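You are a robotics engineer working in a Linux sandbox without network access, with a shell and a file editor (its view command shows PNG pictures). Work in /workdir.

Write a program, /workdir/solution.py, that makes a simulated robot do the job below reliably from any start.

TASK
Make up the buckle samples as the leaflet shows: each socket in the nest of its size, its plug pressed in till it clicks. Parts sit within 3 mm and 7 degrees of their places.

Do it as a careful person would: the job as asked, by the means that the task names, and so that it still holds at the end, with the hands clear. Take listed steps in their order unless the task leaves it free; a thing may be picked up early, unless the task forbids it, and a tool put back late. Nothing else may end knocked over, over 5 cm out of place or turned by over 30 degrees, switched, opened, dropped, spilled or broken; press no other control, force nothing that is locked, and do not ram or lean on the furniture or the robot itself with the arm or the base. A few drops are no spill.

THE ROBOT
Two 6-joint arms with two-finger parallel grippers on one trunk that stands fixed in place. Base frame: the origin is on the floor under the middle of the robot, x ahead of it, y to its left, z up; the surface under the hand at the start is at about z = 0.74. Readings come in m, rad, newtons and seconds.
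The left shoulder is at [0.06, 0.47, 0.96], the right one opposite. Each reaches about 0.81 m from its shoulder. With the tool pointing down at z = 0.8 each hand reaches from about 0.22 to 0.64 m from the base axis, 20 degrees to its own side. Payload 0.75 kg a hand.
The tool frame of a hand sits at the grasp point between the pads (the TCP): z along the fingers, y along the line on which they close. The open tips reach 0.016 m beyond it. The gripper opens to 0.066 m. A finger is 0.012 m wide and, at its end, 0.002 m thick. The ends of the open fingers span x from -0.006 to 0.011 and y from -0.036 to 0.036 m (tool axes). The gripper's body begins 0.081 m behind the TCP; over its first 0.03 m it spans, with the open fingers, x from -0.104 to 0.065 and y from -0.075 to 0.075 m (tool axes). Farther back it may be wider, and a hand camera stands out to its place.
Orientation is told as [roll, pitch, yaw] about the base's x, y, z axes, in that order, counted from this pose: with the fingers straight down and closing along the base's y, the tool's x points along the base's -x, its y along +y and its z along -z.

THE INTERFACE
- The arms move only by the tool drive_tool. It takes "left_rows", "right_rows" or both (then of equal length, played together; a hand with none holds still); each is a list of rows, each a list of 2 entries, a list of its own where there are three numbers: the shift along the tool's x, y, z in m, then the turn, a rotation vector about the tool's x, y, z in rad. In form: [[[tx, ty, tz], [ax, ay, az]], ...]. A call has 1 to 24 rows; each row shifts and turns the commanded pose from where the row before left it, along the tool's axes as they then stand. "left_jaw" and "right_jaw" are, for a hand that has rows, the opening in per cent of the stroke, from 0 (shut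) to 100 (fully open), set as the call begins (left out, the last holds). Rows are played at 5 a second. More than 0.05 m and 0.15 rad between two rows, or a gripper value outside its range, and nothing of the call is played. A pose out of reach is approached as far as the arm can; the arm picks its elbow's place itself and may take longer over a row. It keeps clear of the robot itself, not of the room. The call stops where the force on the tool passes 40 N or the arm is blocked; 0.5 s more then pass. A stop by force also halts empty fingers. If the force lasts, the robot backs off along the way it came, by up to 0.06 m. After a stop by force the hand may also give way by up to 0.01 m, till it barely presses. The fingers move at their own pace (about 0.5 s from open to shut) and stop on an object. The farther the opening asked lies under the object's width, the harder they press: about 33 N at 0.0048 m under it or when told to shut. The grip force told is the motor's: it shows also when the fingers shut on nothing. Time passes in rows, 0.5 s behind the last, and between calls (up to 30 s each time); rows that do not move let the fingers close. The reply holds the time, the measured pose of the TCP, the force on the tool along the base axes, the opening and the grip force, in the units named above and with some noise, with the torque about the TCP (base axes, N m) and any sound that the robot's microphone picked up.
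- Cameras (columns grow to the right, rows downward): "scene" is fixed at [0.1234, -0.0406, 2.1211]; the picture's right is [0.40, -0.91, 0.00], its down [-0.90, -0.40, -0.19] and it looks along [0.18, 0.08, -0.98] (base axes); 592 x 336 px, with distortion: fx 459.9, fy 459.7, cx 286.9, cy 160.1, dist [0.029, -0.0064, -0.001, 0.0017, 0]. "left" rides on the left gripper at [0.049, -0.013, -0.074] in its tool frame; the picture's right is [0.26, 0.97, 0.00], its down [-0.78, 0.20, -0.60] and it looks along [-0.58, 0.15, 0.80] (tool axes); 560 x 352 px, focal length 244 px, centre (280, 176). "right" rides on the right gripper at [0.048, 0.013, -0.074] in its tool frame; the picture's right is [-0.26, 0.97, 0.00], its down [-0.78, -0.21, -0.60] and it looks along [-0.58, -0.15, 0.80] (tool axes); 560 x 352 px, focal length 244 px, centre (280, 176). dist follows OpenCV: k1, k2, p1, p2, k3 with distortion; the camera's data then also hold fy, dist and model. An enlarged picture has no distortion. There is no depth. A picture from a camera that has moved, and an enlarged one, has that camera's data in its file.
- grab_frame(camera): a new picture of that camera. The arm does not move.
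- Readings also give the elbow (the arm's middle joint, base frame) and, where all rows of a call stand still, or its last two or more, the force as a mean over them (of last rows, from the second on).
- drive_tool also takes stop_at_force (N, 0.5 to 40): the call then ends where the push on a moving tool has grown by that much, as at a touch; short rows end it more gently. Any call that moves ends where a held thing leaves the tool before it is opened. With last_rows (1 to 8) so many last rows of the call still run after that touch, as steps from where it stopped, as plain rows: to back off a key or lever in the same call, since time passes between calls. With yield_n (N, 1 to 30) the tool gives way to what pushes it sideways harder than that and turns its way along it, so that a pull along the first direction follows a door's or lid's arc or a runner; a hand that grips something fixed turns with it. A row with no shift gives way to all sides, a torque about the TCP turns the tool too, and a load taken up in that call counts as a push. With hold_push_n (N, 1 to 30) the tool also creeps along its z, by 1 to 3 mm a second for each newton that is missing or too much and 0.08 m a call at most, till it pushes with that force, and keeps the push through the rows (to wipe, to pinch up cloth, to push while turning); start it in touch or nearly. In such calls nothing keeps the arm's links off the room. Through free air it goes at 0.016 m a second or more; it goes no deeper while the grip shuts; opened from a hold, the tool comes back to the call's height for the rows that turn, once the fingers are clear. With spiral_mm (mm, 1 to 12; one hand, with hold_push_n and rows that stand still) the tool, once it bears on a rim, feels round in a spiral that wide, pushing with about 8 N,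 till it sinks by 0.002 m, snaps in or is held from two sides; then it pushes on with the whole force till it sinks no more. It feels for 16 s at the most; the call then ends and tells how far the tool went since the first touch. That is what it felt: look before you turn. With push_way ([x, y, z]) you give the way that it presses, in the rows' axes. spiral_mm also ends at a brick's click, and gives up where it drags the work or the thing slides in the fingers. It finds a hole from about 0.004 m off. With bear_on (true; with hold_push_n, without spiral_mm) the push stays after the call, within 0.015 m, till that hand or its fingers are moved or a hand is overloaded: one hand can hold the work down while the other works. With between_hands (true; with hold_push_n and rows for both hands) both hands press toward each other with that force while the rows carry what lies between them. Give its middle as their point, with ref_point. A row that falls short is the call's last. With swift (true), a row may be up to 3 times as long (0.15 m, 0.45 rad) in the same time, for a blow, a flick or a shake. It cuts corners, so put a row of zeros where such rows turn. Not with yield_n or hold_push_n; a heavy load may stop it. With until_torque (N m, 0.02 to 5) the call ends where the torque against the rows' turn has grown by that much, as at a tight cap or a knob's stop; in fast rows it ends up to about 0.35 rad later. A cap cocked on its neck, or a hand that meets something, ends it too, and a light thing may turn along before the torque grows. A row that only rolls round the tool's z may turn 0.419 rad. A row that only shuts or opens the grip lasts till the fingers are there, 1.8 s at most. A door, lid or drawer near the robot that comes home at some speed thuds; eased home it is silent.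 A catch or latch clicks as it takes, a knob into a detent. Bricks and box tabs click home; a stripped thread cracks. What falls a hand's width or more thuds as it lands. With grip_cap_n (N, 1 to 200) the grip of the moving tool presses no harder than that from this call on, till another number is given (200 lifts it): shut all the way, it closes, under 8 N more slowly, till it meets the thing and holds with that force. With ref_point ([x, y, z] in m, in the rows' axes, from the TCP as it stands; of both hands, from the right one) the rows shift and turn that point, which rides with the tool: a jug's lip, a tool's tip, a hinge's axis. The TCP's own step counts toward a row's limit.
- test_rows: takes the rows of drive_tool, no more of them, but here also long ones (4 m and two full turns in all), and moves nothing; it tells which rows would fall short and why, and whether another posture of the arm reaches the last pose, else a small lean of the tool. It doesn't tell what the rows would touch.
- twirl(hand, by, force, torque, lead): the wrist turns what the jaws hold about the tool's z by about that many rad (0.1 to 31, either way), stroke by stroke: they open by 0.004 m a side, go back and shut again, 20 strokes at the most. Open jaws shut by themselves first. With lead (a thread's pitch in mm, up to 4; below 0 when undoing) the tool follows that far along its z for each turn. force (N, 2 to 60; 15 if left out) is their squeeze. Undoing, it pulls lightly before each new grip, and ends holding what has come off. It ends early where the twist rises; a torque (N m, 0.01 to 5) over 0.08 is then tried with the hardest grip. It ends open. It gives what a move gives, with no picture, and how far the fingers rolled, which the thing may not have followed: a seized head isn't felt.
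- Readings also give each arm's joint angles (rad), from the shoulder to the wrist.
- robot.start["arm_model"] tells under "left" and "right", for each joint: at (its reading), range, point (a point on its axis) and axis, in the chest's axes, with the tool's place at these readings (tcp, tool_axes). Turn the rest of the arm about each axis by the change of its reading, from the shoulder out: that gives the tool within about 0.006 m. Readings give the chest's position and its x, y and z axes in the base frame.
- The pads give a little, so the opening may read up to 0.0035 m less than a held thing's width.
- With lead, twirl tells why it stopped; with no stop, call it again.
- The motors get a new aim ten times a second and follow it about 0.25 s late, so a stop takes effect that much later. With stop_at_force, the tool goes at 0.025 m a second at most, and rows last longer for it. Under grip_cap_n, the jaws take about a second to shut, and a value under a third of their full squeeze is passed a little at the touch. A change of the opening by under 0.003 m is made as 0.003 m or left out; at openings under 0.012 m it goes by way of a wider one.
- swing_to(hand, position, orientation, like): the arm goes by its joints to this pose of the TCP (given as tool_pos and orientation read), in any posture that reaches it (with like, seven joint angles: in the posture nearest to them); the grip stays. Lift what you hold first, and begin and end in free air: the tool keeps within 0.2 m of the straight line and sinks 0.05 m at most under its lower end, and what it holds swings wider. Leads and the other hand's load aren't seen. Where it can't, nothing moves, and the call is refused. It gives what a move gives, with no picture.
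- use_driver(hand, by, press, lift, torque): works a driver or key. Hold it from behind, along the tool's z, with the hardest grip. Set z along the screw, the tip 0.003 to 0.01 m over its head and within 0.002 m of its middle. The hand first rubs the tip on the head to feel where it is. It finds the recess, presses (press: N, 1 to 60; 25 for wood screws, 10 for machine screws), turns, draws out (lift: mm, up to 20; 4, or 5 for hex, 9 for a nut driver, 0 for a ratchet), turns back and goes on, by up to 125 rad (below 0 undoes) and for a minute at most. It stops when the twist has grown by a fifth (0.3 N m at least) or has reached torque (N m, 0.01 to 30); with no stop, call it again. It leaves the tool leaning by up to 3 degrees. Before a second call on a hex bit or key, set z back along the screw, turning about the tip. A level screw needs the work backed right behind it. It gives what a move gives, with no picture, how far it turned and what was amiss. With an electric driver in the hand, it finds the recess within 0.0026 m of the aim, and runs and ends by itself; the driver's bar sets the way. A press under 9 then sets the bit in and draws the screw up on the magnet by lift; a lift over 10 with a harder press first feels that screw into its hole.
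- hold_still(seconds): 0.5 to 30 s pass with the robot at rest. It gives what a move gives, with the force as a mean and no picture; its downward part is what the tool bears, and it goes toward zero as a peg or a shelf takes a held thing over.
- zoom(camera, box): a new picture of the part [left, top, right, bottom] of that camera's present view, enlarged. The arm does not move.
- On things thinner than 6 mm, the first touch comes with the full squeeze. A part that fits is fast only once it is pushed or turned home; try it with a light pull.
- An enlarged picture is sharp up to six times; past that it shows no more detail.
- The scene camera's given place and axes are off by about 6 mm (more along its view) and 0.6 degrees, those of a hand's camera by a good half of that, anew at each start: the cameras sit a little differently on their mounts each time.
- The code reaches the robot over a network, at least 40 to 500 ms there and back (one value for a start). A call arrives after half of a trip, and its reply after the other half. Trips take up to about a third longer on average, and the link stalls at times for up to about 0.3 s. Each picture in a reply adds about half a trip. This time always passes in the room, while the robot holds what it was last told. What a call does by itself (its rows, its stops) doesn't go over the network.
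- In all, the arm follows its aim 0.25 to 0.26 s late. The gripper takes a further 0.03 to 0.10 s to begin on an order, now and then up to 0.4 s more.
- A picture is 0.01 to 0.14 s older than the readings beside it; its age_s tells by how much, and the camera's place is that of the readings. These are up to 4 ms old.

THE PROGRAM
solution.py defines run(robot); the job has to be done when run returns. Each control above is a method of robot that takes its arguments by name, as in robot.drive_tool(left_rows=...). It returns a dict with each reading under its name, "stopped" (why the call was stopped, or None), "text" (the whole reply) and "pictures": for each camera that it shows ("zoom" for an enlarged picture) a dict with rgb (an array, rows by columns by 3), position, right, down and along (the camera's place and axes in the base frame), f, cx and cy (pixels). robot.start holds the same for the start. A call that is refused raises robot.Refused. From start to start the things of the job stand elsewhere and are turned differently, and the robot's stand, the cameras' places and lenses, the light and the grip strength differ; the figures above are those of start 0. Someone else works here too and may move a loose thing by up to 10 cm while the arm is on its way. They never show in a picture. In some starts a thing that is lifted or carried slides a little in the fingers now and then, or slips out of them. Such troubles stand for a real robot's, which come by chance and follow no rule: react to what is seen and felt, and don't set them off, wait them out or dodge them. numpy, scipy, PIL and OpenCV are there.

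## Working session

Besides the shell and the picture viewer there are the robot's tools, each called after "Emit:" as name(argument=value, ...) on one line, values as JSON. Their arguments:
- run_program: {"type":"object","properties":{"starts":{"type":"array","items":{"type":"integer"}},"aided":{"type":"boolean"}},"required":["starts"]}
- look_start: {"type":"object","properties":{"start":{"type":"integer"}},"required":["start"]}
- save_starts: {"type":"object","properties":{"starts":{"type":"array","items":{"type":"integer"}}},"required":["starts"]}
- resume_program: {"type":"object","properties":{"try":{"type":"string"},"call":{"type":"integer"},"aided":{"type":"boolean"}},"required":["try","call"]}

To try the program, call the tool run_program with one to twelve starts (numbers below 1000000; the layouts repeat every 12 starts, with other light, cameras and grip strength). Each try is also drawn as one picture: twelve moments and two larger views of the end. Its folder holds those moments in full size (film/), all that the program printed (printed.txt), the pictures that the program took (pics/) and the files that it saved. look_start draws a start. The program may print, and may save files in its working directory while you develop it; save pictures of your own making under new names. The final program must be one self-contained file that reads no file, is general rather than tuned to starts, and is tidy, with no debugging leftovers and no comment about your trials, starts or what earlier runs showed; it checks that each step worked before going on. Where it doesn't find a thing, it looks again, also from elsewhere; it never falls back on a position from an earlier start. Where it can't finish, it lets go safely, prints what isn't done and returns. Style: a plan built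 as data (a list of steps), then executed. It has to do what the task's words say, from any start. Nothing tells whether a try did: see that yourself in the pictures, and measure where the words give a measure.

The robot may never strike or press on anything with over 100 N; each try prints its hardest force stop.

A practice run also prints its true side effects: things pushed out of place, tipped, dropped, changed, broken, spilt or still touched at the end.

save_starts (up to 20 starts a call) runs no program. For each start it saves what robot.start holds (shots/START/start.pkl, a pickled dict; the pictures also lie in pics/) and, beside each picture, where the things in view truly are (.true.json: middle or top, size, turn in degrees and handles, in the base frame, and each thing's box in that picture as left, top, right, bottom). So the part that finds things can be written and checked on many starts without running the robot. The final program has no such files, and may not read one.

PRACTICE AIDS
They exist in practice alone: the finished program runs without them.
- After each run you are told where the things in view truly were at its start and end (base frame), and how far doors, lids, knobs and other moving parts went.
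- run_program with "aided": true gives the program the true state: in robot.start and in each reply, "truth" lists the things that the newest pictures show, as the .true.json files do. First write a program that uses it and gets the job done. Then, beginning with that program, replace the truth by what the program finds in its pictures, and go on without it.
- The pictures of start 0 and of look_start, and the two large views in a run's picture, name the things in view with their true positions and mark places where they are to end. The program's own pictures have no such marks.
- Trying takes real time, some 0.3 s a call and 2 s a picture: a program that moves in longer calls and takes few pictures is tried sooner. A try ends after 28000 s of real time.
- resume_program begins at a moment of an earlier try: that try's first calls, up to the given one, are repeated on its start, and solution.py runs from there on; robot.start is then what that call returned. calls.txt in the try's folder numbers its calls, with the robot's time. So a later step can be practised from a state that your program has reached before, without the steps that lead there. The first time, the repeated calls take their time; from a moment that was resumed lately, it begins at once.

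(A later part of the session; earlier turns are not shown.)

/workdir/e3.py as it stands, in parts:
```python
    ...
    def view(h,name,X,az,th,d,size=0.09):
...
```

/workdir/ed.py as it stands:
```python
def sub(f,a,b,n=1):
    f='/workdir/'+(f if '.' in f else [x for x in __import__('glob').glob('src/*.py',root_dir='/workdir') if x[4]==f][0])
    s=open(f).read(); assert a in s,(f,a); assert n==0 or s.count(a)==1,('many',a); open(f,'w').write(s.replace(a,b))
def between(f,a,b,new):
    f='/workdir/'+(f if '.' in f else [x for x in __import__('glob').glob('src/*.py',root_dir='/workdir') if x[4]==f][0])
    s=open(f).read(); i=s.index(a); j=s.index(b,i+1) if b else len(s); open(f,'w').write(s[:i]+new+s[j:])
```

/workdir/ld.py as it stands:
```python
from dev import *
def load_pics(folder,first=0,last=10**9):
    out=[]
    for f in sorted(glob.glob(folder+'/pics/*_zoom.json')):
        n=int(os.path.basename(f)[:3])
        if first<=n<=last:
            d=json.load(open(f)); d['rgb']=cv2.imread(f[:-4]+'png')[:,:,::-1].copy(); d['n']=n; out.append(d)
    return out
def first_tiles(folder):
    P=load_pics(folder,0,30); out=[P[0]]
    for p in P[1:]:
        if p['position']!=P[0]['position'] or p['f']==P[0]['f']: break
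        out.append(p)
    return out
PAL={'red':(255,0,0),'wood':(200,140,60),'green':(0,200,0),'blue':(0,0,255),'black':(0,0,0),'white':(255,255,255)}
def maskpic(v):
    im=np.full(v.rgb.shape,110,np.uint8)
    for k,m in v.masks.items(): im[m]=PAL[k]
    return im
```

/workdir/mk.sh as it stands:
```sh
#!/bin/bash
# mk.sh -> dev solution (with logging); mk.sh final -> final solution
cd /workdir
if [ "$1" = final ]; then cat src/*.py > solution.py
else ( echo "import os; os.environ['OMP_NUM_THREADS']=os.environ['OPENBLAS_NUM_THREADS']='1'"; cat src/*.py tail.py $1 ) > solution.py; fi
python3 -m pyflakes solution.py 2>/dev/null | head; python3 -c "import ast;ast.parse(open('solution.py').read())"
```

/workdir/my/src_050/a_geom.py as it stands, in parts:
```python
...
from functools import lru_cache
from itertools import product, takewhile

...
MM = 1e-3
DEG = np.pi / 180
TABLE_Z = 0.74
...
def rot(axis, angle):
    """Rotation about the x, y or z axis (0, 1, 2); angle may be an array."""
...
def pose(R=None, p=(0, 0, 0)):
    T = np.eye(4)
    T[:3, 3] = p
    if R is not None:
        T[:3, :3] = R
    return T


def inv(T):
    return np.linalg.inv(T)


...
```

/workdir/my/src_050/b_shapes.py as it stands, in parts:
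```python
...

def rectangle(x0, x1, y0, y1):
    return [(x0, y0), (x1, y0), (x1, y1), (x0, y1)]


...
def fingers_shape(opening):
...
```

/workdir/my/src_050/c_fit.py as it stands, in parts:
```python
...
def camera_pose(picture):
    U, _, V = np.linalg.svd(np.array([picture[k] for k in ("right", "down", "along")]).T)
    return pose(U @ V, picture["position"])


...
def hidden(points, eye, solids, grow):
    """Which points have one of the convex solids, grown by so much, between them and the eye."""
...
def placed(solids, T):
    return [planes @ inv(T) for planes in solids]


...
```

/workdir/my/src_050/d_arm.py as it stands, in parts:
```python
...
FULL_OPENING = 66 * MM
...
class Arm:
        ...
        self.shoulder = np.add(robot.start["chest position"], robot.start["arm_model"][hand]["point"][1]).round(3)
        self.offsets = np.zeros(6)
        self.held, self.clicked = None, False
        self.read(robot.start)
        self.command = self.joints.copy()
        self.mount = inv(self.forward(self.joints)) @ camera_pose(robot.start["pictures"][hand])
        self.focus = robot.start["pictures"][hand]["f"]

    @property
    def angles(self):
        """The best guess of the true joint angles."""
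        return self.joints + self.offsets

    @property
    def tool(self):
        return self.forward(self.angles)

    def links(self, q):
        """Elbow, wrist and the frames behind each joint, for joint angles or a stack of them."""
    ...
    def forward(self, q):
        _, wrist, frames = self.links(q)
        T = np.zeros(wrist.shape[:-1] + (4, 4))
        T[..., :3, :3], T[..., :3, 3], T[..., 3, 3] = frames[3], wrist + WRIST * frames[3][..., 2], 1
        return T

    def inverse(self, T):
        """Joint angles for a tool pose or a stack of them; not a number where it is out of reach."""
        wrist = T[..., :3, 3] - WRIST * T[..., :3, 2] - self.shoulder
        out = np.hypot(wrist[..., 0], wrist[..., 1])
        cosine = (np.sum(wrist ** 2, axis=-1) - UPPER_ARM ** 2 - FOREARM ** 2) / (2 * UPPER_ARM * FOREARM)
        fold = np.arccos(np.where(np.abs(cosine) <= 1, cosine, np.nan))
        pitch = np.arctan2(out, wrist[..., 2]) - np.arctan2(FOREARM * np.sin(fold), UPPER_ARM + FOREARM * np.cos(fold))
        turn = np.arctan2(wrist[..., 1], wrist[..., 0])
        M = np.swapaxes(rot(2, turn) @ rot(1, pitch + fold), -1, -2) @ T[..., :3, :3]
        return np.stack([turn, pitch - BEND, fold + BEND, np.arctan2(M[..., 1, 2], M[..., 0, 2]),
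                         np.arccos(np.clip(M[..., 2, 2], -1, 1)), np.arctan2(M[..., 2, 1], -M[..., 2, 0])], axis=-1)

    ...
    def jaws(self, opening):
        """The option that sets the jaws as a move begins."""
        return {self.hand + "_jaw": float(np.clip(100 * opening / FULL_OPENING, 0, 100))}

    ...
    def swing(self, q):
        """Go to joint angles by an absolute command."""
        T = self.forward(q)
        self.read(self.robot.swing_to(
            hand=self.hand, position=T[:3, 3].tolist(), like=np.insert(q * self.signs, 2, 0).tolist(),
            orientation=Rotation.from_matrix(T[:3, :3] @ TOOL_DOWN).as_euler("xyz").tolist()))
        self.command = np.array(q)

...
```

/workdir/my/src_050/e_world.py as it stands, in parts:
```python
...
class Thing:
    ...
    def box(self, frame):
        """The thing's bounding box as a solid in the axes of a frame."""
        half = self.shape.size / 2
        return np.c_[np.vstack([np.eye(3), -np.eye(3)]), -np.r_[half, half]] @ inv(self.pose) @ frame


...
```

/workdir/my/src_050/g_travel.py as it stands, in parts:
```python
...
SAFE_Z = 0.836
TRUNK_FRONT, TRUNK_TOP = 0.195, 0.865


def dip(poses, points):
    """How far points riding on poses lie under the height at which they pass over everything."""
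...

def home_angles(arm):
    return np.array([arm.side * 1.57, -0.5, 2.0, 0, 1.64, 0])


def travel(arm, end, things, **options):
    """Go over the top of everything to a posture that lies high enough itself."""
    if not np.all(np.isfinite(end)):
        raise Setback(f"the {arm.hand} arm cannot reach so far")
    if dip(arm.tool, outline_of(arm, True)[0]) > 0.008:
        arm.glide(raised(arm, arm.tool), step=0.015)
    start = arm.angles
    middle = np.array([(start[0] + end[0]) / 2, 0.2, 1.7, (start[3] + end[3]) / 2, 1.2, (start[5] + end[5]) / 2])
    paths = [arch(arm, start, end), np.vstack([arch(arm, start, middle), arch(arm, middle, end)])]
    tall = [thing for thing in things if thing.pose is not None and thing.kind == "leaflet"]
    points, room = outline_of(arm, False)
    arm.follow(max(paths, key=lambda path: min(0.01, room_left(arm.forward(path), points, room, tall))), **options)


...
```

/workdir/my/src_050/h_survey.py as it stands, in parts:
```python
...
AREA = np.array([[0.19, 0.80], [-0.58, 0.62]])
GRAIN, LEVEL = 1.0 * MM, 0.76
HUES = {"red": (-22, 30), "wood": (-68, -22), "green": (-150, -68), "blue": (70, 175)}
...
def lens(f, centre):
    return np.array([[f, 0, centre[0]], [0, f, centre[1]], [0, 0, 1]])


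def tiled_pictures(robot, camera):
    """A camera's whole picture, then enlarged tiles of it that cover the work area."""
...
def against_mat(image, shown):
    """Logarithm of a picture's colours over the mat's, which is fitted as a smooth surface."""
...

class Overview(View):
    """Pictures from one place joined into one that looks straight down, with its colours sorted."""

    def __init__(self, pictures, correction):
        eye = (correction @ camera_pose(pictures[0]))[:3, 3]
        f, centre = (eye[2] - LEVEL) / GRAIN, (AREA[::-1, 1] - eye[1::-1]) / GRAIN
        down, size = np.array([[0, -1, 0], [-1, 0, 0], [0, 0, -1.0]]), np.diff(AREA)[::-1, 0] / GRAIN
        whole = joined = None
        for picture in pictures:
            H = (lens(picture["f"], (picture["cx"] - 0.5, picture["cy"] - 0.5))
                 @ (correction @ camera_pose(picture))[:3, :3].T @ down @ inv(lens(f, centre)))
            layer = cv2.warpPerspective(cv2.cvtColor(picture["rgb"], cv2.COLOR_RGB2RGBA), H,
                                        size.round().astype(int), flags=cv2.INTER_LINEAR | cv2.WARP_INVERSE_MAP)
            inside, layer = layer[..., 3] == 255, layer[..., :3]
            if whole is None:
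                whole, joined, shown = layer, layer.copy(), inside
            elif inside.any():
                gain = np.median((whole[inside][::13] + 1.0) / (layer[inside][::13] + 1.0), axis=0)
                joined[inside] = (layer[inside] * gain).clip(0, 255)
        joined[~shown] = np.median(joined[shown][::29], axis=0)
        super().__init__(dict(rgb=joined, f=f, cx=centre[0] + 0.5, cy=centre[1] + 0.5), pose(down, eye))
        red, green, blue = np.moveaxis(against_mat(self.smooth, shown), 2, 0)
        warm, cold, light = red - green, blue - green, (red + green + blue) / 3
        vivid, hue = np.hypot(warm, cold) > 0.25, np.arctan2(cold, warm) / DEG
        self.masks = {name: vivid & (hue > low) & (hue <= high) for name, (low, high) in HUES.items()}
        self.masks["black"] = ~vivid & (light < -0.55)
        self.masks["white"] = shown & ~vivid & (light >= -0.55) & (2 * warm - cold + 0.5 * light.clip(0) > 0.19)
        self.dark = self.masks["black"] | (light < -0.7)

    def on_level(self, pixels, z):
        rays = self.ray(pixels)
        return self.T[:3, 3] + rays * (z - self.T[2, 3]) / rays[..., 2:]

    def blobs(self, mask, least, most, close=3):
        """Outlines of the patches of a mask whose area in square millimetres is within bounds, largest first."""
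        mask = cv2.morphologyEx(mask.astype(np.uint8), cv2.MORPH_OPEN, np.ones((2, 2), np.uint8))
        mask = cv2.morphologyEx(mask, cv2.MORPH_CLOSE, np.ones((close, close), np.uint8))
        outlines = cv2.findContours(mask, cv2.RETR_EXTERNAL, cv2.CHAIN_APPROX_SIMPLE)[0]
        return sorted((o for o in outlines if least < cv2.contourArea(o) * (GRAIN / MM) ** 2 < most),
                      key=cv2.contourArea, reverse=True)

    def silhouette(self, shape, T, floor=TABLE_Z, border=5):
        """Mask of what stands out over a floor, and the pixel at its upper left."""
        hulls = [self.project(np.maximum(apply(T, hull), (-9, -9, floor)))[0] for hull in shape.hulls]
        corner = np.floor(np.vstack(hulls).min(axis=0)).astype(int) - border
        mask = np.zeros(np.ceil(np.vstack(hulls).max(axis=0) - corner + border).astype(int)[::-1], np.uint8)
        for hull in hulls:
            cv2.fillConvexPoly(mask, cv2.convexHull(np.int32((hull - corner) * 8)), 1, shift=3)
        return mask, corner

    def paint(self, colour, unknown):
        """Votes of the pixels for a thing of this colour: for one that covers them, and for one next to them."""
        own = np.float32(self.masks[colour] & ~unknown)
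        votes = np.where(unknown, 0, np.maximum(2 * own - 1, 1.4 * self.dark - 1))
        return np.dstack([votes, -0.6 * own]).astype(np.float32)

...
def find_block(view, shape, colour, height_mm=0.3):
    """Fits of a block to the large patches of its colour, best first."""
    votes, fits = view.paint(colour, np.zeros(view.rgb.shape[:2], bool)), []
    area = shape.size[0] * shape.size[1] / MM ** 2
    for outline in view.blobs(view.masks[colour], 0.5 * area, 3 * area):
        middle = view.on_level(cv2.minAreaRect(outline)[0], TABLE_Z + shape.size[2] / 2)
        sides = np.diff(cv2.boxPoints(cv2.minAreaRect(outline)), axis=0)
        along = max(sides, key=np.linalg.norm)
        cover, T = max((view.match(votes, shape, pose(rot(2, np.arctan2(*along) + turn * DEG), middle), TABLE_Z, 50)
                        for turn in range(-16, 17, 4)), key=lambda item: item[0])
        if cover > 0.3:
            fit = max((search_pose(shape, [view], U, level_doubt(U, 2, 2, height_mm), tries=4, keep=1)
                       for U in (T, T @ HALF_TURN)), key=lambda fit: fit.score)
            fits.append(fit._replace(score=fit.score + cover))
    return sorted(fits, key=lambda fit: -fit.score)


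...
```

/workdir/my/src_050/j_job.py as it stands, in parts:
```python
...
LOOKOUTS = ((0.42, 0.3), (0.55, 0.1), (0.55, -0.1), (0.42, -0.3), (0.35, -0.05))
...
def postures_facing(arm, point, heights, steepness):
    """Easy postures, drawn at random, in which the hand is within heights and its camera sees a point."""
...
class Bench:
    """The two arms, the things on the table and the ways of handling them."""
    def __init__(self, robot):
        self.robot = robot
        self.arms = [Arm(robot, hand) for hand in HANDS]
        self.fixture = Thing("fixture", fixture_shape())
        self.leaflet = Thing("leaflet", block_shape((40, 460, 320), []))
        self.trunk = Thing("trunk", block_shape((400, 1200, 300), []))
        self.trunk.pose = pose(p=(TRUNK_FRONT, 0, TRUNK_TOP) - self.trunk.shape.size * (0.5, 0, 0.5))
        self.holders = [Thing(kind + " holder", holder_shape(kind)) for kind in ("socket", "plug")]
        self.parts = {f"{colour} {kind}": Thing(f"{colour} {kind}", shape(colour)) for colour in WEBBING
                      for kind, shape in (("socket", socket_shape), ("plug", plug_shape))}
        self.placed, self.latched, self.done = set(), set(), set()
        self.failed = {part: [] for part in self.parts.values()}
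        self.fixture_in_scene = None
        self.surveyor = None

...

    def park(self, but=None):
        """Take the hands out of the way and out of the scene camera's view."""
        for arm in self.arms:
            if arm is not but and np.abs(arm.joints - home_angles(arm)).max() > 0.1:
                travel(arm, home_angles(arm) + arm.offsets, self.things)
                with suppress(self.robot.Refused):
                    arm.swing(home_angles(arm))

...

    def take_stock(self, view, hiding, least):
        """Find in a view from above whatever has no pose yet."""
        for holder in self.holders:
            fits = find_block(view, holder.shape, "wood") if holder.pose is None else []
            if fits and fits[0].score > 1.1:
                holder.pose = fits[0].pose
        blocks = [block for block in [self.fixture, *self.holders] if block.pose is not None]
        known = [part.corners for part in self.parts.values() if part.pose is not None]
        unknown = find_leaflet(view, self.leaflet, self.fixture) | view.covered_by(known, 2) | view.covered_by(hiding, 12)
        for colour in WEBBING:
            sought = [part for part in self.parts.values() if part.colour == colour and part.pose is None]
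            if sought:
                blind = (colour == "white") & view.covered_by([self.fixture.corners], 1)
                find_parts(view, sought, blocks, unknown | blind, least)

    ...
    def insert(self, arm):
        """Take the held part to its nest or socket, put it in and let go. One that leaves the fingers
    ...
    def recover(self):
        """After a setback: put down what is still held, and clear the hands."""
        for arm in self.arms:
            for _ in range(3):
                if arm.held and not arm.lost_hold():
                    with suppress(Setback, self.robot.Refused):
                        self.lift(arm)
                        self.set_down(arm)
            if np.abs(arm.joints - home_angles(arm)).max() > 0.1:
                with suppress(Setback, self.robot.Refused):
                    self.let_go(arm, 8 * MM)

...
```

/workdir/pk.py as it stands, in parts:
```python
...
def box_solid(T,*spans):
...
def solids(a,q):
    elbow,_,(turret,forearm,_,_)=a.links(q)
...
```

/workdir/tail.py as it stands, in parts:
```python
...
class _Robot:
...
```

```bash
cd /workdir; cat > /tmp/e.py <<'E'
import sys; sys.path.insert(0,'/workdir')
from ed import *
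sub('a','from itertools import product, takewhile','from itertools import chain, product, takewhile')
sub('b','def rectangle(','''def box_solid(T, xs, ys, zs):
    """The planes round a box that is given in the axes of a pose."""
    low, high = np.transpose([xs, ys, zs])
    return np.c_[np.vstack([np.eye(3), -np.eye(3)]), np.r_[-high, low]] @ inv(T)


def rectangle(''')
sub('e','''        half = self.shape.size / 2
        return np.c_[np.vstack([np.eye(3), -np.eye(3)]), -np.r_[half, half]] @ inv(self.pose) @ frame
''','''        return box_solid(inv(frame) @ self.pose, *np.outer(self.shape.size, (-0.5, 0.5)))
''')
sub('d','''    def inverse(self, T):''','''    def bulk(self, q):
        """Rough solids round the upper arm, the forearm and the hand."""
        elbow, _, (turret, forearm, _, _) = self.links(q)
        return [box_solid(pose(turret @ rot(1, q[1]), self.shoulder), (-0.06, 0.1), (-0.07, 0.07), (-0.1, 0.33)),
                box_solid(pose(forearm, elbow), (-0.06, 0.06), (-0.055, 0.055), (-0.04, 0.33)),
                box_solid(self.forward(q), (-0.12, 0.07), (-0.08, 0.08), (-0.2, 0.02))]

    def inverse(self, T):''')
between('g','def home_angles','def travel','''def home_angles(arm, eye):
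    """The posture of rest in which the arm hides least of the table from an eye."""
    spots = np.array(list(product(np.arange(0.24, 0.75, 0.03), np.arange(-0.42, 0.47, 0.03), [TABLE_Z])))
    postures = [(np.array([arm.side * turn, *fold, 0]), extra + more) for turn, extra in REST_TURNS
                for fold, more in REST_FOLDS]
    return min(postures, key=lambda item: hidden(spots, eye, arm.bulk(item[0]), 0).mean() + item[1])[0]


''')
sub('g','''TRUNK_FRONT, TRUNK_TOP = 0.195, 0.865
''','''TRUNK_FRONT, TRUNK_TOP = 0.195, 0.865
REST_TURNS = ((1.57, 0.0), (2.3, 0.05), (0.0, 0.05))
REST_FOLDS = (((-0.5, 2.0, 0, 1.64), 0.0), ((-1.1, 2.5, 0, 1.0), 0.1))
''')
between('h','class Overview','    def on_level','''class Overview(View):
    """Pictures from one place joined into one that looks straight down, with its colours sorted.
    It is blind outside the pictures and behind the given solids."""

    def __init__(self, pictures, correction, solids):
        eye = (correction @ camera_pose(pictures[0]))[:3, 3]
        f, centre = (eye[2] - LEVEL) / GRAIN, (AREA[::-1, 1] - eye[1::-1]) / GRAIN
        down = np.array([[0, -1, 0], [-1, 0, 0], [0, 0, -1.0]])
        size = (np.diff(AREA)[::-1, 0] / GRAIN).round().astype(int)
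        whole = joined = None
        for picture in pictures:
            H = (lens(picture["f"], (picture["cx"] - 0.5, picture["cy"] - 0.5))
                 @ (correction @ camera_pose(picture))[:3, :3].T @ down @ inv(lens(f, centre)))
            layer = cv2.warpPerspective(cv2.cvtColor(picture["rgb"], cv2.COLOR_RGB2RGBA), H, size,
                                        flags=cv2.INTER_LINEAR | cv2.WARP_INVERSE_MAP)
            in_front = np.add.outer(H[2, 1] * np.arange(size[1]), H[2, 0] * np.arange(size[0])) + H[2, 2] > 0
            inside, layer = (layer[..., 3] == 255) & in_front, layer[..., :3]
            if whole is None:
                whole, joined, shown = layer, layer.copy(), inside
            elif inside.any():
                gain = np.median((whole[inside][::13] + 1.0) / (layer[inside][::13] + 1.0), axis=0)
                joined[inside] = (layer[inside] * gain).clip(0, 255)
        joined[~shown] = np.median(joined[shown][::29], axis=0)
        super().__init__(dict(rgb=joined, f=f, cx=centre[0] + 0.5, cy=centre[1] + 0.5), pose(down, eye))
        grid = self.on_level(np.dstack(np.meshgrid(*(np.arange(2, end, 5) for end in size))), LEVEL)
        behind = hidden(grid.reshape(-1, 3), eye, solids, 2 * MM).reshape(grid.shape[:2])
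        self.blind = ~shown | (cv2.resize(np.float32(behind), size) > 0)
        self.sort_colours()

    def sort_colours(self):
        """Nothing vivid is lighter than the mat; what seems so is an overexposed white."""
        red, green, blue = np.moveaxis(against_mat(self.smooth, ~self.blind), 2, 0)
        warm, cold, light = red - green, blue - green, (red + green + blue) / 3
        vivid = np.hypot(warm, cold) > np.interp(light, (-0.12, 0), (0.25, 0.5))
        hue = np.arctan2(cold, warm) / DEG
        masks = {name: vivid & (hue > low) & (hue <= high) for name, (low, high) in HUES.items()}
        masks["black"] = ~vivid & (light < -0.55)
        masks["white"] = ~vivid & (light >= -0.55) & (2 * warm - cold + 0.5 * light.clip(0) > 0.19)
        self.masks = {name: mask & ~self.blind for name, mask in masks.items()}
        self.dark = masks["black"] | (light < -0.7)

''')
sub('h','''view.paint(colour, np.zeros(view.rgb.shape[:2], bool)), []''','''view.paint(colour, view.blind), []''')
between('j','        self.placed, self.latched','    @property','''        self.homes = {arm: home_angles(arm, np.array(robot.start["pictures"]["scene"]["position"])) for arm in self.arms}
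        self.placed, self.latched, self.done = set(), set(), set()
        self.failed = {part: [] for part in self.parts.values()}
        self.refuted = {thing: [] for thing in (self.fixture, *self.parts.values())}
        self.fixture_in_scene = None
        self.surveyor = None

''')
between('j','    def park(','    def take_stock','''    def at_home(self, arm):
        return np.abs(arm.joints - self.homes[arm]).max() < 0.1

    def park(self, but=None):
        """Take the hands out of the way and out of the scene camera's view."""
        for arm in self.arms:
            if arm is not but and not self.at_home(arm):
                travel(arm, self.homes[arm] + arm.offsets, self.things)
                with suppress(self.robot.Refused):
                    arm.swing(self.homes[arm])

    def overviews(self, spots=()):
        """Views from above: the scene camera's, then the hand cameras', beginning over the given spots."""
        self.park()
        trunk = [self.trunk.box(np.eye(4))]
        arms = [solid for arm in self.arms for solid in arm.bulk(arm.angles)]
        yield Overview(tiled_pictures(self.robot, "scene"), self.correction, trunk + arms)
        for x, y in chain(spots, LOOKOUTS):
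            arm = self.arms[int(y < 0)]
            self.park(but=arm)
            for posture in postures_facing(arm, np.array([x, y, TABLE_Z]), (0.93, 1.0), 0.8)[:1]:
                travel(arm, posture, self.things, **arm.jaws(FULL_OPENING))
                pictures = tiled_pictures(self.robot, arm.hand)
                fingers = placed(fingers_shape(arm.opening / MM).solids, arm.tool)
                yield Overview(pictures, arm.tool @ arm.mount @ inv(camera_pose(pictures[0])), trunk + fingers)

''')
sub('j','if np.abs(arm.joints - home_angles(arm)).max() > 0.1:\n                with suppress(Setback','if not self.at_home(arm):\n                with suppress(Setback')
sub('j','arm.swing(home_angles(arm))','arm.swing(self.homes[arm])')
E
python3 /tmp/e.py
cat > e18.py <<'E'

def run(robot):
    r=_Robot(robot); b=Bench(r); data=dict(truth=robot.start.get('truth'),start={k:v for k,v in robot.start.items() if k!='pictures'},views=[])
    init=Overview.__init__
    def spy(self,pictures,correction,solids):
        data['views'].append(([dict(p,rgb=cv2.imencode('.png',p['rgb'])[1]) for p in pictures],correction,solids))
    Overview.__init__=spy
    for arm in b.arms:
        with suppress(robot.Refused): arm.swing(b.homes[arm])
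    g=b.overviews(); next(g)
    data['truth2']=robot.zoom(camera='scene',box=[0,0,592,336]).get('truth')
    _pk.dump(data,open('data.pkl','wb')); print([h[:2].tolist() for h in b.homes.values()],len(data['views'][0][0]))
E
./mk.sh e18.py
```

```text
(no output)
```

Emit:
run_program(starts=[35,26,28,171,153,133,148,100,164,102,125,104], aided=true)

```text
start 35: the program ran to its end; ended at 7 s after 8 calls; force stops 0; side effects: none; picture: runs/055_start35/film.png
truly, at the start (base frame, m): white buckle socket middle [0.309, 0.193, 0.76], turned 27.0 degrees; red buckle socket middle [0.401, 0.06, 0.761], turned -25.0 degrees; blue buckle socket middle [0.447, -0.023, 0.762], turned 112.0 degrees; green buckle socket middle [0.657, 0.1, 0.764], turned 96.0 degrees; black buckle socket middle [0.447, 0.156, 0.766], turned -166.0 degrees; white buckle plug middle [0.389, -0.117, 0.745], turned -157.0 degrees; red buckle plug middle [0.515, -0.275, 0.746], turned -84.0 degrees; blue buckle plug middle [0.683, -0.159, 0.778], turned -82.0 degrees; green buckle plug middle [0.54, -0.18, 0.777], turned -82.0 degrees; black buckle plug middle [0.635, -0.166, 0.774], turned -82.0 degrees; socket holder middle [0.551, 0.295, 0.748], turned -90.0 degrees
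truly, at the end (base frame, m): white buckle socket middle [0.309, 0.193, 0.76], turned 27.0 degrees; red buckle socket middle [0.401, 0.06, 0.761], turned -25.0 degrees; blue buckle socket middle [0.447, -0.023, 0.762], turned 112.0 degrees; green buckle socket middle [0.657, 0.1, 0.764], turned 96.0 degrees; black buckle socket middle [0.447, 0.156, 0.766], turned -166.0 degrees; white buckle plug middle [0.389, -0.117, 0.745], turned -157.0 degrees; red buckle plug middle [0.515, -0.275, 0.746], turned -84.0 degrees; blue buckle plug middle [0.683, -0.159, 0.778], turned -82.0 degrees; green buckle plug middle [0.54, -0.18, 0.777], turned -82.0 degrees; black buckle plug middle [0.635, -0.166, 0.774], turned -82.0 degrees
[[-0.0, -0.5], [1.57, -0.5]] 5

start 26: the program ran to its end; ended at 6 s after 10 calls; force stops 0; side effects: none; picture: runs/055_start26/film.png
truly, at the start (base frame, m): white buckle socket middle [0.607, 0.077, 0.76], turned -16.0 degrees; red buckle socket middle [0.388, 0.151, 0.761], turned -53.0 degrees; blue buckle socket middle [0.458, 0.097, 0.762], turned -90.0 degrees; green buckle socket middle [0.643, 0.026, 0.764], turned -9.0 degrees; black buckle socket middle [0.329, 0.273, 0.766], turned 25.0 degrees; white buckle plug middle [0.706, -0.212, 0.745], turned -85.0 degrees; red buckle plug middle [0.354, -0.006, 0.746], turned 29.0 degrees; blue buckle plug middle [0.561, -0.257, 0.778], turned -74.0 degrees; green buckle plug middle [0.422, -0.295, 0.777], turned -74.0 degrees; black buckle plug middle [0.514, -0.27, 0.774], turned -74.0 degrees; plug holder middle [0.468, -0.282, 0.758], turned -74.0 degrees; socket holder middle [0.551, 0.245, 0.748], turned -90.0 degrees
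truly, at the end (base frame, m): white buckle socket middle [0.607, 0.077, 0.76], turned -16.0 degrees; red buckle socket middle [0.388, 0.151, 0.761], turned -53.0 degrees; blue buckle socket middle [0.458, 0.097, 0.762], turned -90.0 degrees; green buckle socket middle [0.643, 0.026, 0.764], turned -9.0 degrees; black buckle socket middle [0.329, 0.273, 0.766], turned 25.0 degrees; white buckle plug middle [0.706, -0.212, 0.745], turned -85.0 degrees; red buckle plug middle [0.354, -0.006, 0.746], turned 29.0 degrees; blue buckle plug middle [0.561, -0.257, 0.778], turned -74.0 degrees; green buckle plug middle [0.422, -0.295, 0.777], turned -74.0 degrees; black buckle plug middle [0.514, -0.27, 0.774], turned -74.0 degrees
[[-1.57, -0.5], [1.57, -0.5]] 7

start 28: the program ran to its end; ended at 6 s after 6 calls; force stops 0; side effects: none; picture: runs/055_start28/film.png
truly, at the start (base frame, m): white buckle socket middle [0.609, 0.065, 0.76], turned -110.0 degrees; red buckle socket middle [0.377, 0.191, 0.761], turned -99.0 degrees; blue buckle socket middle [0.51, 0.368, 0.762], turned -158.0 degrees; green buckle socket middle [0.617, -0.029, 0.764], turned -41.0 degrees; black buckle socket middle [0.472, -0.004, 0.766], turned 112.0 degrees; white buckle plug middle [0.483, -0.102, 0.745], turned 175.0 degrees; red buckle plug middle [0.463, -0.361, 0.746], turned -88.0 degrees; blue buckle plug middle [0.589, -0.244, 0.778], turned -77.0 degrees; green buckle plug middle [0.449, -0.278, 0.777], turned -77.0 degrees; black buckle plug middle [0.542, -0.255, 0.774], turned -77.0 degrees; socket holder middle [0.551, 0.245, 0.748], turned -90.0 degrees; plug holder middle [0.495, -0.267, 0.758], turned -77.0 degrees
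truly, at the end (base frame, m): white buckle socket middle [0.609, 0.065, 0.76], turned -110.0 degrees; red buckle socket middle [0.377, 0.191, 0.761], turned -99.0 degrees; blue buckle socket middle [0.51, 0.368, 0.762], turned -158.0 degrees; green buckle socket middle [0.617, -0.029, 0.764], turned -41.0 degrees; black buckle socket middle [0.472, -0.004, 0.766], turned 112.0 degrees; white buckle plug middle [0.483, -0.102, 0.745], turned 175.0 degrees; red buckle plug middle [0.463, -0.361, 0.746], turned -88.0 degrees; blue buckle plug middle [0.589, -0.244, 0.778], turned -77.0 degrees; green buckle plug middle [0.449, -0.278, 0.777], turned -77.0 degrees; black buckle plug middle [0.542, -0.255, 0.774], turned -77.0 degrees
[[-1.57, -0.5], [1.57, -0.5]] 3

start 171: the program ran to its end; ended at 7 s after 5 calls; force stops 0; side effects: none; picture: runs/055_start171/film.png
truly, at the start (base frame, m): white buckle socket middle [0.43, -0.019, 0.76], turned 54.0 degrees; red buckle socket middle [0.438, 0.129, 0.761], turned 158.0 degrees; blue buckle socket middle [0.506, 0.359, 0.762], turned 36.0 degrees; green buckle socket middle [0.29, 0.099, 0.764], turned 148.0 degrees; black buckle socket middle [0.63, 0.146, 0.766], turned -64.0 degrees; white buckle plug middle [0.621, -0.03, 0.745], turned -165.0 degrees; blue buckle plug middle [0.661, -0.274, 0.778], turned -102.0 degrees; green buckle plug middle [0.52, -0.243, 0.777], turned -102.0 degrees; black buckle plug middle [0.614, -0.264, 0.774], turned -102.0 degrees; socket holder middle [0.551, 0.245, 0.748], turned -90.0 degrees
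truly, at the end (base frame, m): white buckle socket middle [0.43, -0.019, 0.76], turned 54.0 degrees; red buckle socket middle [0.438, 0.129, 0.761], turned 158.0 degrees; blue buckle socket middle [0.506, 0.359, 0.762], turned 36.0 degrees; green buckle socket middle [0.29, 0.099, 0.764], turned 148.0 degrees; black buckle socket middle [0.63, 0.146, 0.766], turned -64.0 degrees; white buckle plug middle [0.621, -0.03, 0.745], turned -165.0 degrees; red buckle plug middle [0.41, -0.256, 0.746], turned 179.0 degrees; blue buckle plug middle [0.661, -0.274, 0.778], turned -102.0 degrees; green buckle plug middle [0.52, -0.243, 0.777], turned -102.0 degrees; black buckle plug middle [0.614, -0.264, 0.774], turned -102.0 degrees
[[-1.57, -0.5], [1.57, -0.5]] 2

start 153: the program ran to its end; ended at 4 s after 6 calls; force stops 0; side effects: none; picture: runs/055_start153/film.png
truly, at the start (base frame, m): white buckle socket middle [0.476, 0.266, 0.76], turned 179.0 degrees; red buckle socket middle [0.597, 0.3, 0.761], turned 127.0 degrees; blue buckle socket middle [0.358, 0.261, 0.762], turned 176.0 degrees; green buckle socket middle [0.408, 0.143, 0.764], turned -155.0 degrees; black buckle socket middle [0.593, 0.098, 0.766], turned -87.0 degrees; white buckle plug middle [0.45, -0.174, 0.745], turned -60.0 degrees; red buckle plug middle [0.432, -0.094, 0.746], turned -103.0 degrees; blue buckle plug middle [0.641, -0.369, 0.778], turned -119.0 degrees; green buckle plug middle [0.515, -0.3, 0.777], turned -119.0 degrees; black buckle plug middle [0.599, -0.346, 0.774], turned -119.0 degrees; socket holder middle [0.551, 0.195, 0.748], turned -90.0 degrees; plug holder middle [0.557, -0.323, 0.758], turned -119.0 degrees
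truly, at the end (base frame, m): white buckle socket middle [0.476, 0.266, 0.76], turned 179.0 degrees; red buckle socket middle [0.597, 0.3, 0.761], turned 127.0 degrees; blue buckle socket middle [0.358, 0.261, 0.762], turned 176.0 degrees; green buckle socket middle [0.408, 0.143, 0.764], turned -155.0 degrees; black buckle socket middle [0.593, 0.098, 0.766], turned -87.0 degrees; white buckle plug middle [0.45, -0.174, 0.745], turned -60.0 degrees; red buckle plug middle [0.432, -0.094, 0.746], turned -103.0 degrees; blue buckle plug middle [0.641, -0.369, 0.778], turned -119.0 degrees; green buckle plug middle [0.515, -0.3, 0.777], turned -119.0 degrees; black buckle plug middle [0.599, -0.346, 0.774], turned -119.0 degrees
[[-1.57, -0.5], [1.57, -0.5]] 3

start 133: the program ran to its end; ended at 10 s after 9 calls; force stops 0; side effects: none; picture: runs/055_start133/film.png
truly, at the start (base frame, m): white buckle socket middle [0.572, 0.309, 0.76], turned 37.0 degrees; red buckle socket middle [0.651, -0.044, 0.761], turned -126.0 degrees; blue buckle socket middle [0.417, 0.047, 0.762], turned 42.0 degrees; green buckle socket middle [0.371, 0.083, 0.764], turned -86.0 degrees; black buckle socket middle [0.632, 0.269, 0.766], turned 72.0 degrees; white buckle plug middle [0.396, -0.315, 0.745], turned 134.0 degrees; red buckle plug middle [0.477, -0.071, 0.746], turned -5.0 degrees; blue buckle plug middle [0.677, -0.281, 0.778], turned -86.0 degrees; green buckle plug middle [0.533, -0.29, 0.777], turned -86.0 degrees; black buckle plug middle [0.629, -0.284, 0.774], turned -86.0 degrees; socket holder middle [0.551, 0.195, 0.748], turned -90.0 degrees
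truly, at the end (base frame, m): white buckle socket middle [0.572, 0.309, 0.76], turned 37.0 degrees; red buckle socket middle [0.651, -0.044, 0.761], turned -126.0 degrees; blue buckle socket middle [0.417, 0.047, 0.762], turned 42.0 degrees; green buckle socket middle [0.371, 0.083, 0.764], turned -86.0 degrees; black buckle socket middle [0.632, 0.269, 0.766], turned 72.0 degrees; white buckle plug middle [0.396, -0.315, 0.745], turned 134.0 degrees; red buckle plug middle [0.477, -0.071, 0.746], turned -5.0 degrees; blue buckle plug middle [0.677, -0.281, 0.778], turned -86.0 degrees; green buckle plug middle [0.533, -0.29, 0.777], turned -86.0 degrees; black buckle plug middle [0.629, -0.284, 0.774], turned -86.0 degrees
[[-1.57, -0.5], [1.57, -0.5]] 6

start 148: the program ran to its end; ended at 4 s after 7 calls; force stops 0; side effects: none; picture: runs/055_start148/film.png
truly, at the start (base frame, m): white buckle socket middle [0.609, 0.065, 0.76], turned -110.0 degrees; red buckle socket middle [0.377, 0.191, 0.761], turned -99.0 degrees; blue buckle socket middle [0.51, 0.368, 0.762], turned -158.0 degrees; green buckle socket middle [0.617, -0.029, 0.764], turned -41.0 degrees; black buckle socket middle [0.472, -0.004, 0.766], turned 112.0 degrees; white buckle plug middle [0.483, -0.102, 0.745], turned 175.0 degrees; red buckle plug middle [0.463, -0.361, 0.746], turned -88.0 degrees; blue buckle plug middle [0.589, -0.244, 0.778], turned -77.0 degrees; green buckle plug middle [0.449, -0.278, 0.777], turned -77.0 degrees; black buckle plug middle [0.542, -0.255, 0.774], turned -77.0 degrees; plug holder middle [0.495, -0.267, 0.758], turned -77.0 degrees; socket holder middle [0.551, 0.245, 0.748], turned -90.0 degrees
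truly, at the end (base frame, m): white buckle socket middle [0.609, 0.065, 0.76], turned -110.0 degrees; red buckle socket middle [0.377, 0.191, 0.761], turned -99.0 degrees; blue buckle socket middle [0.51, 0.368, 0.762], turned -158.0 degrees; green buckle socket middle [0.617, -0.029, 0.764], turned -41.0 degrees; black buckle socket middle [0.472, -0.004, 0.766], turned 112.0 degrees; white buckle plug middle [0.483, -0.102, 0.745], turned 175.0 degrees; red buckle plug middle [0.463, -0.361, 0.746], turned -88.0 degrees; blue buckle plug middle [0.589, -0.244, 0.778], turned -77.0 degrees; green buckle plug middle [0.449, -0.278, 0.777], turned -77.0 degrees; black buckle plug middle [0.542, -0.255, 0.774], turned -77.0 degrees
[[-1.57, -0.5], [1.57, -0.5]] 4

start 100: the program ran to its end; ended at 6 s after 9 calls; force stops 0; side effects: none; picture: runs/055_start100/film.png
truly, at the start (base frame, m): white buckle socket middle [0.609, 0.065, 0.76], turned -110.0 degrees; red buckle socket middle [0.377, 0.191, 0.761], turned -99.0 degrees; blue buckle socket middle [0.51, 0.368, 0.762], turned -158.0 degrees; green buckle socket middle [0.617, -0.029, 0.764], turned -41.0 degrees; black buckle socket middle [0.472, -0.004, 0.766], turned 112.0 degrees; white buckle plug middle [0.483, -0.102, 0.745], turned 175.0 degrees; red buckle plug middle [0.463, -0.361, 0.746], turned -88.0 degrees; blue buckle plug middle [0.589, -0.244, 0.778], turned -77.0 degrees; green buckle plug middle [0.449, -0.278, 0.777], turned -77.0 degrees; black buckle plug middle [0.542, -0.255, 0.774], turned -77.0 degrees; socket holder middle [0.551, 0.245, 0.748], turned -90.0 degrees; plug holder middle [0.495, -0.267, 0.758], turned -77.0 degrees
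truly, at the end (base frame, m): white buckle socket middle [0.609, 0.065, 0.76], turned -110.0 degrees; red buckle socket middle [0.377, 0.191, 0.761], turned -99.0 degrees; blue buckle socket middle [0.51, 0.368, 0.762], turned -158.0 degrees; green buckle socket middle [0.617, -0.029, 0.764], turned -41.0 degrees; black buckle socket middle [0.472, -0.004, 0.766], turned 112.0 degrees; white buckle plug middle [0.483, -0.102, 0.745], turned 175.0 degrees; red buckle plug middle [0.463, -0.361, 0.746], turned -88.0 degrees; blue buckle plug middle [0.589, -0.244, 0.778], turned -77.0 degrees; green buckle plug middle [0.449, -0.278, 0.777], turned -77.0 degrees; black buckle plug middle [0.542, -0.255, 0.774], turned -77.0 degrees
[[-1.57, -0.5], [1.57, -0.5]] 6

start 164: the program ran to its end; ended at 11 s after 10 calls; force stops 0; side effects: none; picture: runs/055_start164/film.png
truly, at the start (base frame, m): white buckle socket middle [0.442, 0.211, 0.76], turned -57.0 degrees; red buckle socket middle [0.317, 0.389, 0.761], turned -161.0 degrees; blue buckle socket middle [0.656, 0.212, 0.762], turned -163.0 degrees; green buckle socket middle [0.649, 0.491, 0.764], turned -88.0 degrees; black buckle socket middle [0.316, 0.16, 0.766], turned -41.0 degrees; white buckle plug middle [0.476, 0.282, 0.745], turned 141.0 degrees; red buckle plug middle [0.363, 0.045, 0.746], turned 124.0 degrees; blue buckle plug middle [0.648, -0.018, 0.778], turned -67.0 degrees; green buckle plug middle [0.515, -0.074, 0.777], turned -67.0 degrees; black buckle plug middle [0.604, -0.037, 0.774], turned -67.0 degrees; socket holder middle [0.529, 0.429, 0.748], turned -71.0 degrees; plug holder middle [0.559, -0.056, 0.758], turned -67.0 degrees
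truly, at the end (base frame, m): white buckle socket middle [0.442, 0.211, 0.76], turned -57.0 degrees; red buckle socket middle [0.317, 0.389, 0.761], turned -161.0 degrees; blue buckle socket middle [0.656, 0.212, 0.762], turned -163.0 degrees; green buckle socket middle [0.649, 0.491, 0.764], turned -88.0 degrees; black buckle socket middle [0.316, 0.16, 0.766], turned -41.0 degrees; white buckle plug middle [0.476, 0.282, 0.745], turned 141.0 degrees; red buckle plug middle [0.363, 0.045, 0.746], turned 124.0 degrees; blue buckle plug middle [0.648, -0.018, 0.778], turned -67.0 degrees; green buckle plug middle [0.515, -0.074, 0.777], turned -67.0 degrees; black buckle plug middle [0.604, -0.037, 0.774], turned -67.0 degrees
[[-1.57, -0.5], [1.57, -0.5]] 7

start 102: the program ran to its end; ended at 10 s after 11 calls; force stops 0; side effects: none; picture: runs/055_start102/film.png
truly, at the start (base frame, m): white buckle socket middle [0.61, 0.13, 0.76], turned 150.0 degrees; red buckle socket middle [0.67, 0.151, 0.761], turned 143.0 degrees; blue buckle socket middle [0.463, 0.028, 0.762], turned -54.0 degrees; green buckle socket middle [0.37, 0.274, 0.764], turned 132.0 degrees; black buckle socket middle [0.352, 0.129, 0.766], turned 31.0 degrees; white buckle plug middle [0.383, -0.27, 0.745], turned 10.0 degrees; red buckle plug middle [0.431, -0.096, 0.746], turned -7.0 degrees; blue buckle plug middle [0.646, -0.193, 0.778], turned -65.0 degrees; green buckle plug middle [0.515, -0.254, 0.777], turned -65.0 degrees; black buckle plug middle [0.602, -0.213, 0.774], turned -65.0 degrees; plug holder middle [0.559, -0.234, 0.758], turned -65.0 degrees; socket holder middle [0.551, 0.245, 0.748], turned -90.0 degrees
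truly, at the end (base frame, m): white buckle socket middle [0.61, 0.13, 0.76], turned 150.0 degrees; red buckle socket middle [0.67, 0.151, 0.761], turned 143.0 degrees; blue buckle socket middle [0.463, 0.028, 0.762], turned -54.0 degrees; green buckle socket middle [0.37, 0.274, 0.764], turned 132.0 degrees; black buckle socket middle [0.352, 0.129, 0.766], turned 31.0 degrees; white buckle plug middle [0.383, -0.27, 0.745], turned 10.0 degrees; red buckle plug middle [0.431, -0.096, 0.746], turned -7.0 degrees; blue buckle plug middle [0.646, -0.193, 0.778], turned -65.0 degrees; green buckle plug middle [0.515, -0.254, 0.777], turned -65.0 degrees; black buckle plug middle [0.602, -0.213, 0.774], turned -65.0 degrees
[[-1.57, -0.5], [1.57, -0.5]] 8

start 125: the program ran to its end; ended at 8 s after 10 calls; force stops 0; side effects: none; picture: runs/055_start125/film.png
truly, at the start (base frame, m): white buckle socket middle [0.445, -0.025, 0.76], turned 40.0 degrees; red buckle socket middle [0.638, 0.006, 0.761], turned -44.0 degrees; blue buckle socket middle [0.344, 0.075, 0.762], turned 176.0 degrees; green buckle socket middle [0.613, 0.089, 0.764], turned 107.0 degrees; black buckle socket middle [0.287, 0.212, 0.766], turned -26.0 degrees; white buckle plug middle [0.49, -0.271, 0.745], turned 85.0 degrees; red buckle plug middle [0.422, 0.106, 0.746], turned 121.0 degrees; blue buckle plug middle [0.66, -0.174, 0.778], turned -90.0 degrees; green buckle plug middle [0.516, -0.174, 0.777], turned -90.0 degrees; black buckle plug middle [0.612, -0.174, 0.774], turned -90.0 degrees; plug holder middle [0.564, -0.174, 0.758], turned -90.0 degrees; socket holder middle [0.551, 0.295, 0.748], turned -90.0 degrees
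truly, at the end (base frame, m): white buckle socket middle [0.445, -0.025, 0.76], turned 40.0 degrees; red buckle socket middle [0.638, 0.006, 0.761], turned -44.0 degrees; blue buckle socket middle [0.344, 0.075, 0.762], turned 176.0 degrees; green buckle socket middle [0.613, 0.089, 0.764], turned 107.0 degrees; black buckle socket middle [0.287, 0.212, 0.766], turned -26.0 degrees; white buckle plug middle [0.49, -0.271, 0.745], turned 85.0 degrees; red buckle plug middle [0.422, 0.106, 0.746], turned 121.0 degrees; blue buckle plug middle [0.66, -0.174, 0.778], turned -90.0 degrees; green buckle plug middle [0.516, -0.174, 0.777], turned -90.0 degrees; black buckle plug middle [0.612, -0.174, 0.774], turned -90.0 degrees
[[-1.57, -0.5], [1.57, -0.5]] 7

start 104: the program ran to its end; ended at 8 s after 8 calls; force stops 0; side effects: none; picture: runs/055_start104/film.png
truly, at the start (base frame, m): white buckle socket middle [0.442, 0.211, 0.76], turned -57.0 degrees; red buckle socket middle [0.317, 0.389, 0.761], turned -161.0 degrees; blue buckle socket middle [0.656, 0.212, 0.762], turned -163.0 degrees; green buckle socket middle [0.649, 0.491, 0.764], turned -88.0 degrees; black buckle socket middle [0.316, 0.16, 0.766], turned -41.0 degrees; white buckle plug middle [0.476, 0.282, 0.745], turned 141.0 degrees; red buckle plug middle [0.363, 0.045, 0.746], turned 124.0 degrees; blue buckle plug middle [0.648, -0.018, 0.778], turned -67.0 degrees; green buckle plug middle [0.515, -0.074, 0.777], turned -67.0 degrees; black buckle plug middle [0.604, -0.037, 0.774], turned -67.0 degrees; socket holder middle [0.529, 0.429, 0.748], turned -71.0 degrees; plug holder middle [0.559, -0.056, 0.758], turned -67.0 degrees
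truly, at the end (base frame, m): white buckle socket middle [0.442, 0.211, 0.76], turned -57.0 degrees; red buckle socket middle [0.317, 0.389, 0.761], turned -161.0 degrees; blue buckle socket middle [0.656, 0.212, 0.762], turned -163.0 degrees; green buckle socket middle [0.649, 0.491, 0.764], turned -88.0 degrees; black buckle socket middle [0.316, 0.16, 0.766], turned -41.0 degrees; white buckle plug middle [0.476, 0.282, 0.745], turned 141.0 degrees; red buckle plug middle [0.363, 0.045, 0.746], turned 124.0 degrees; blue buckle plug middle [0.648, -0.018, 0.778], turned -67.0 degrees; green buckle plug middle [0.515, -0.074, 0.777], turned -67.0 degrees; black buckle plug middle [0.604, -0.037, 0.774], turned -67.0 degrees
[[-1.57, -0.5], [1.57, -0.5]] 5
```

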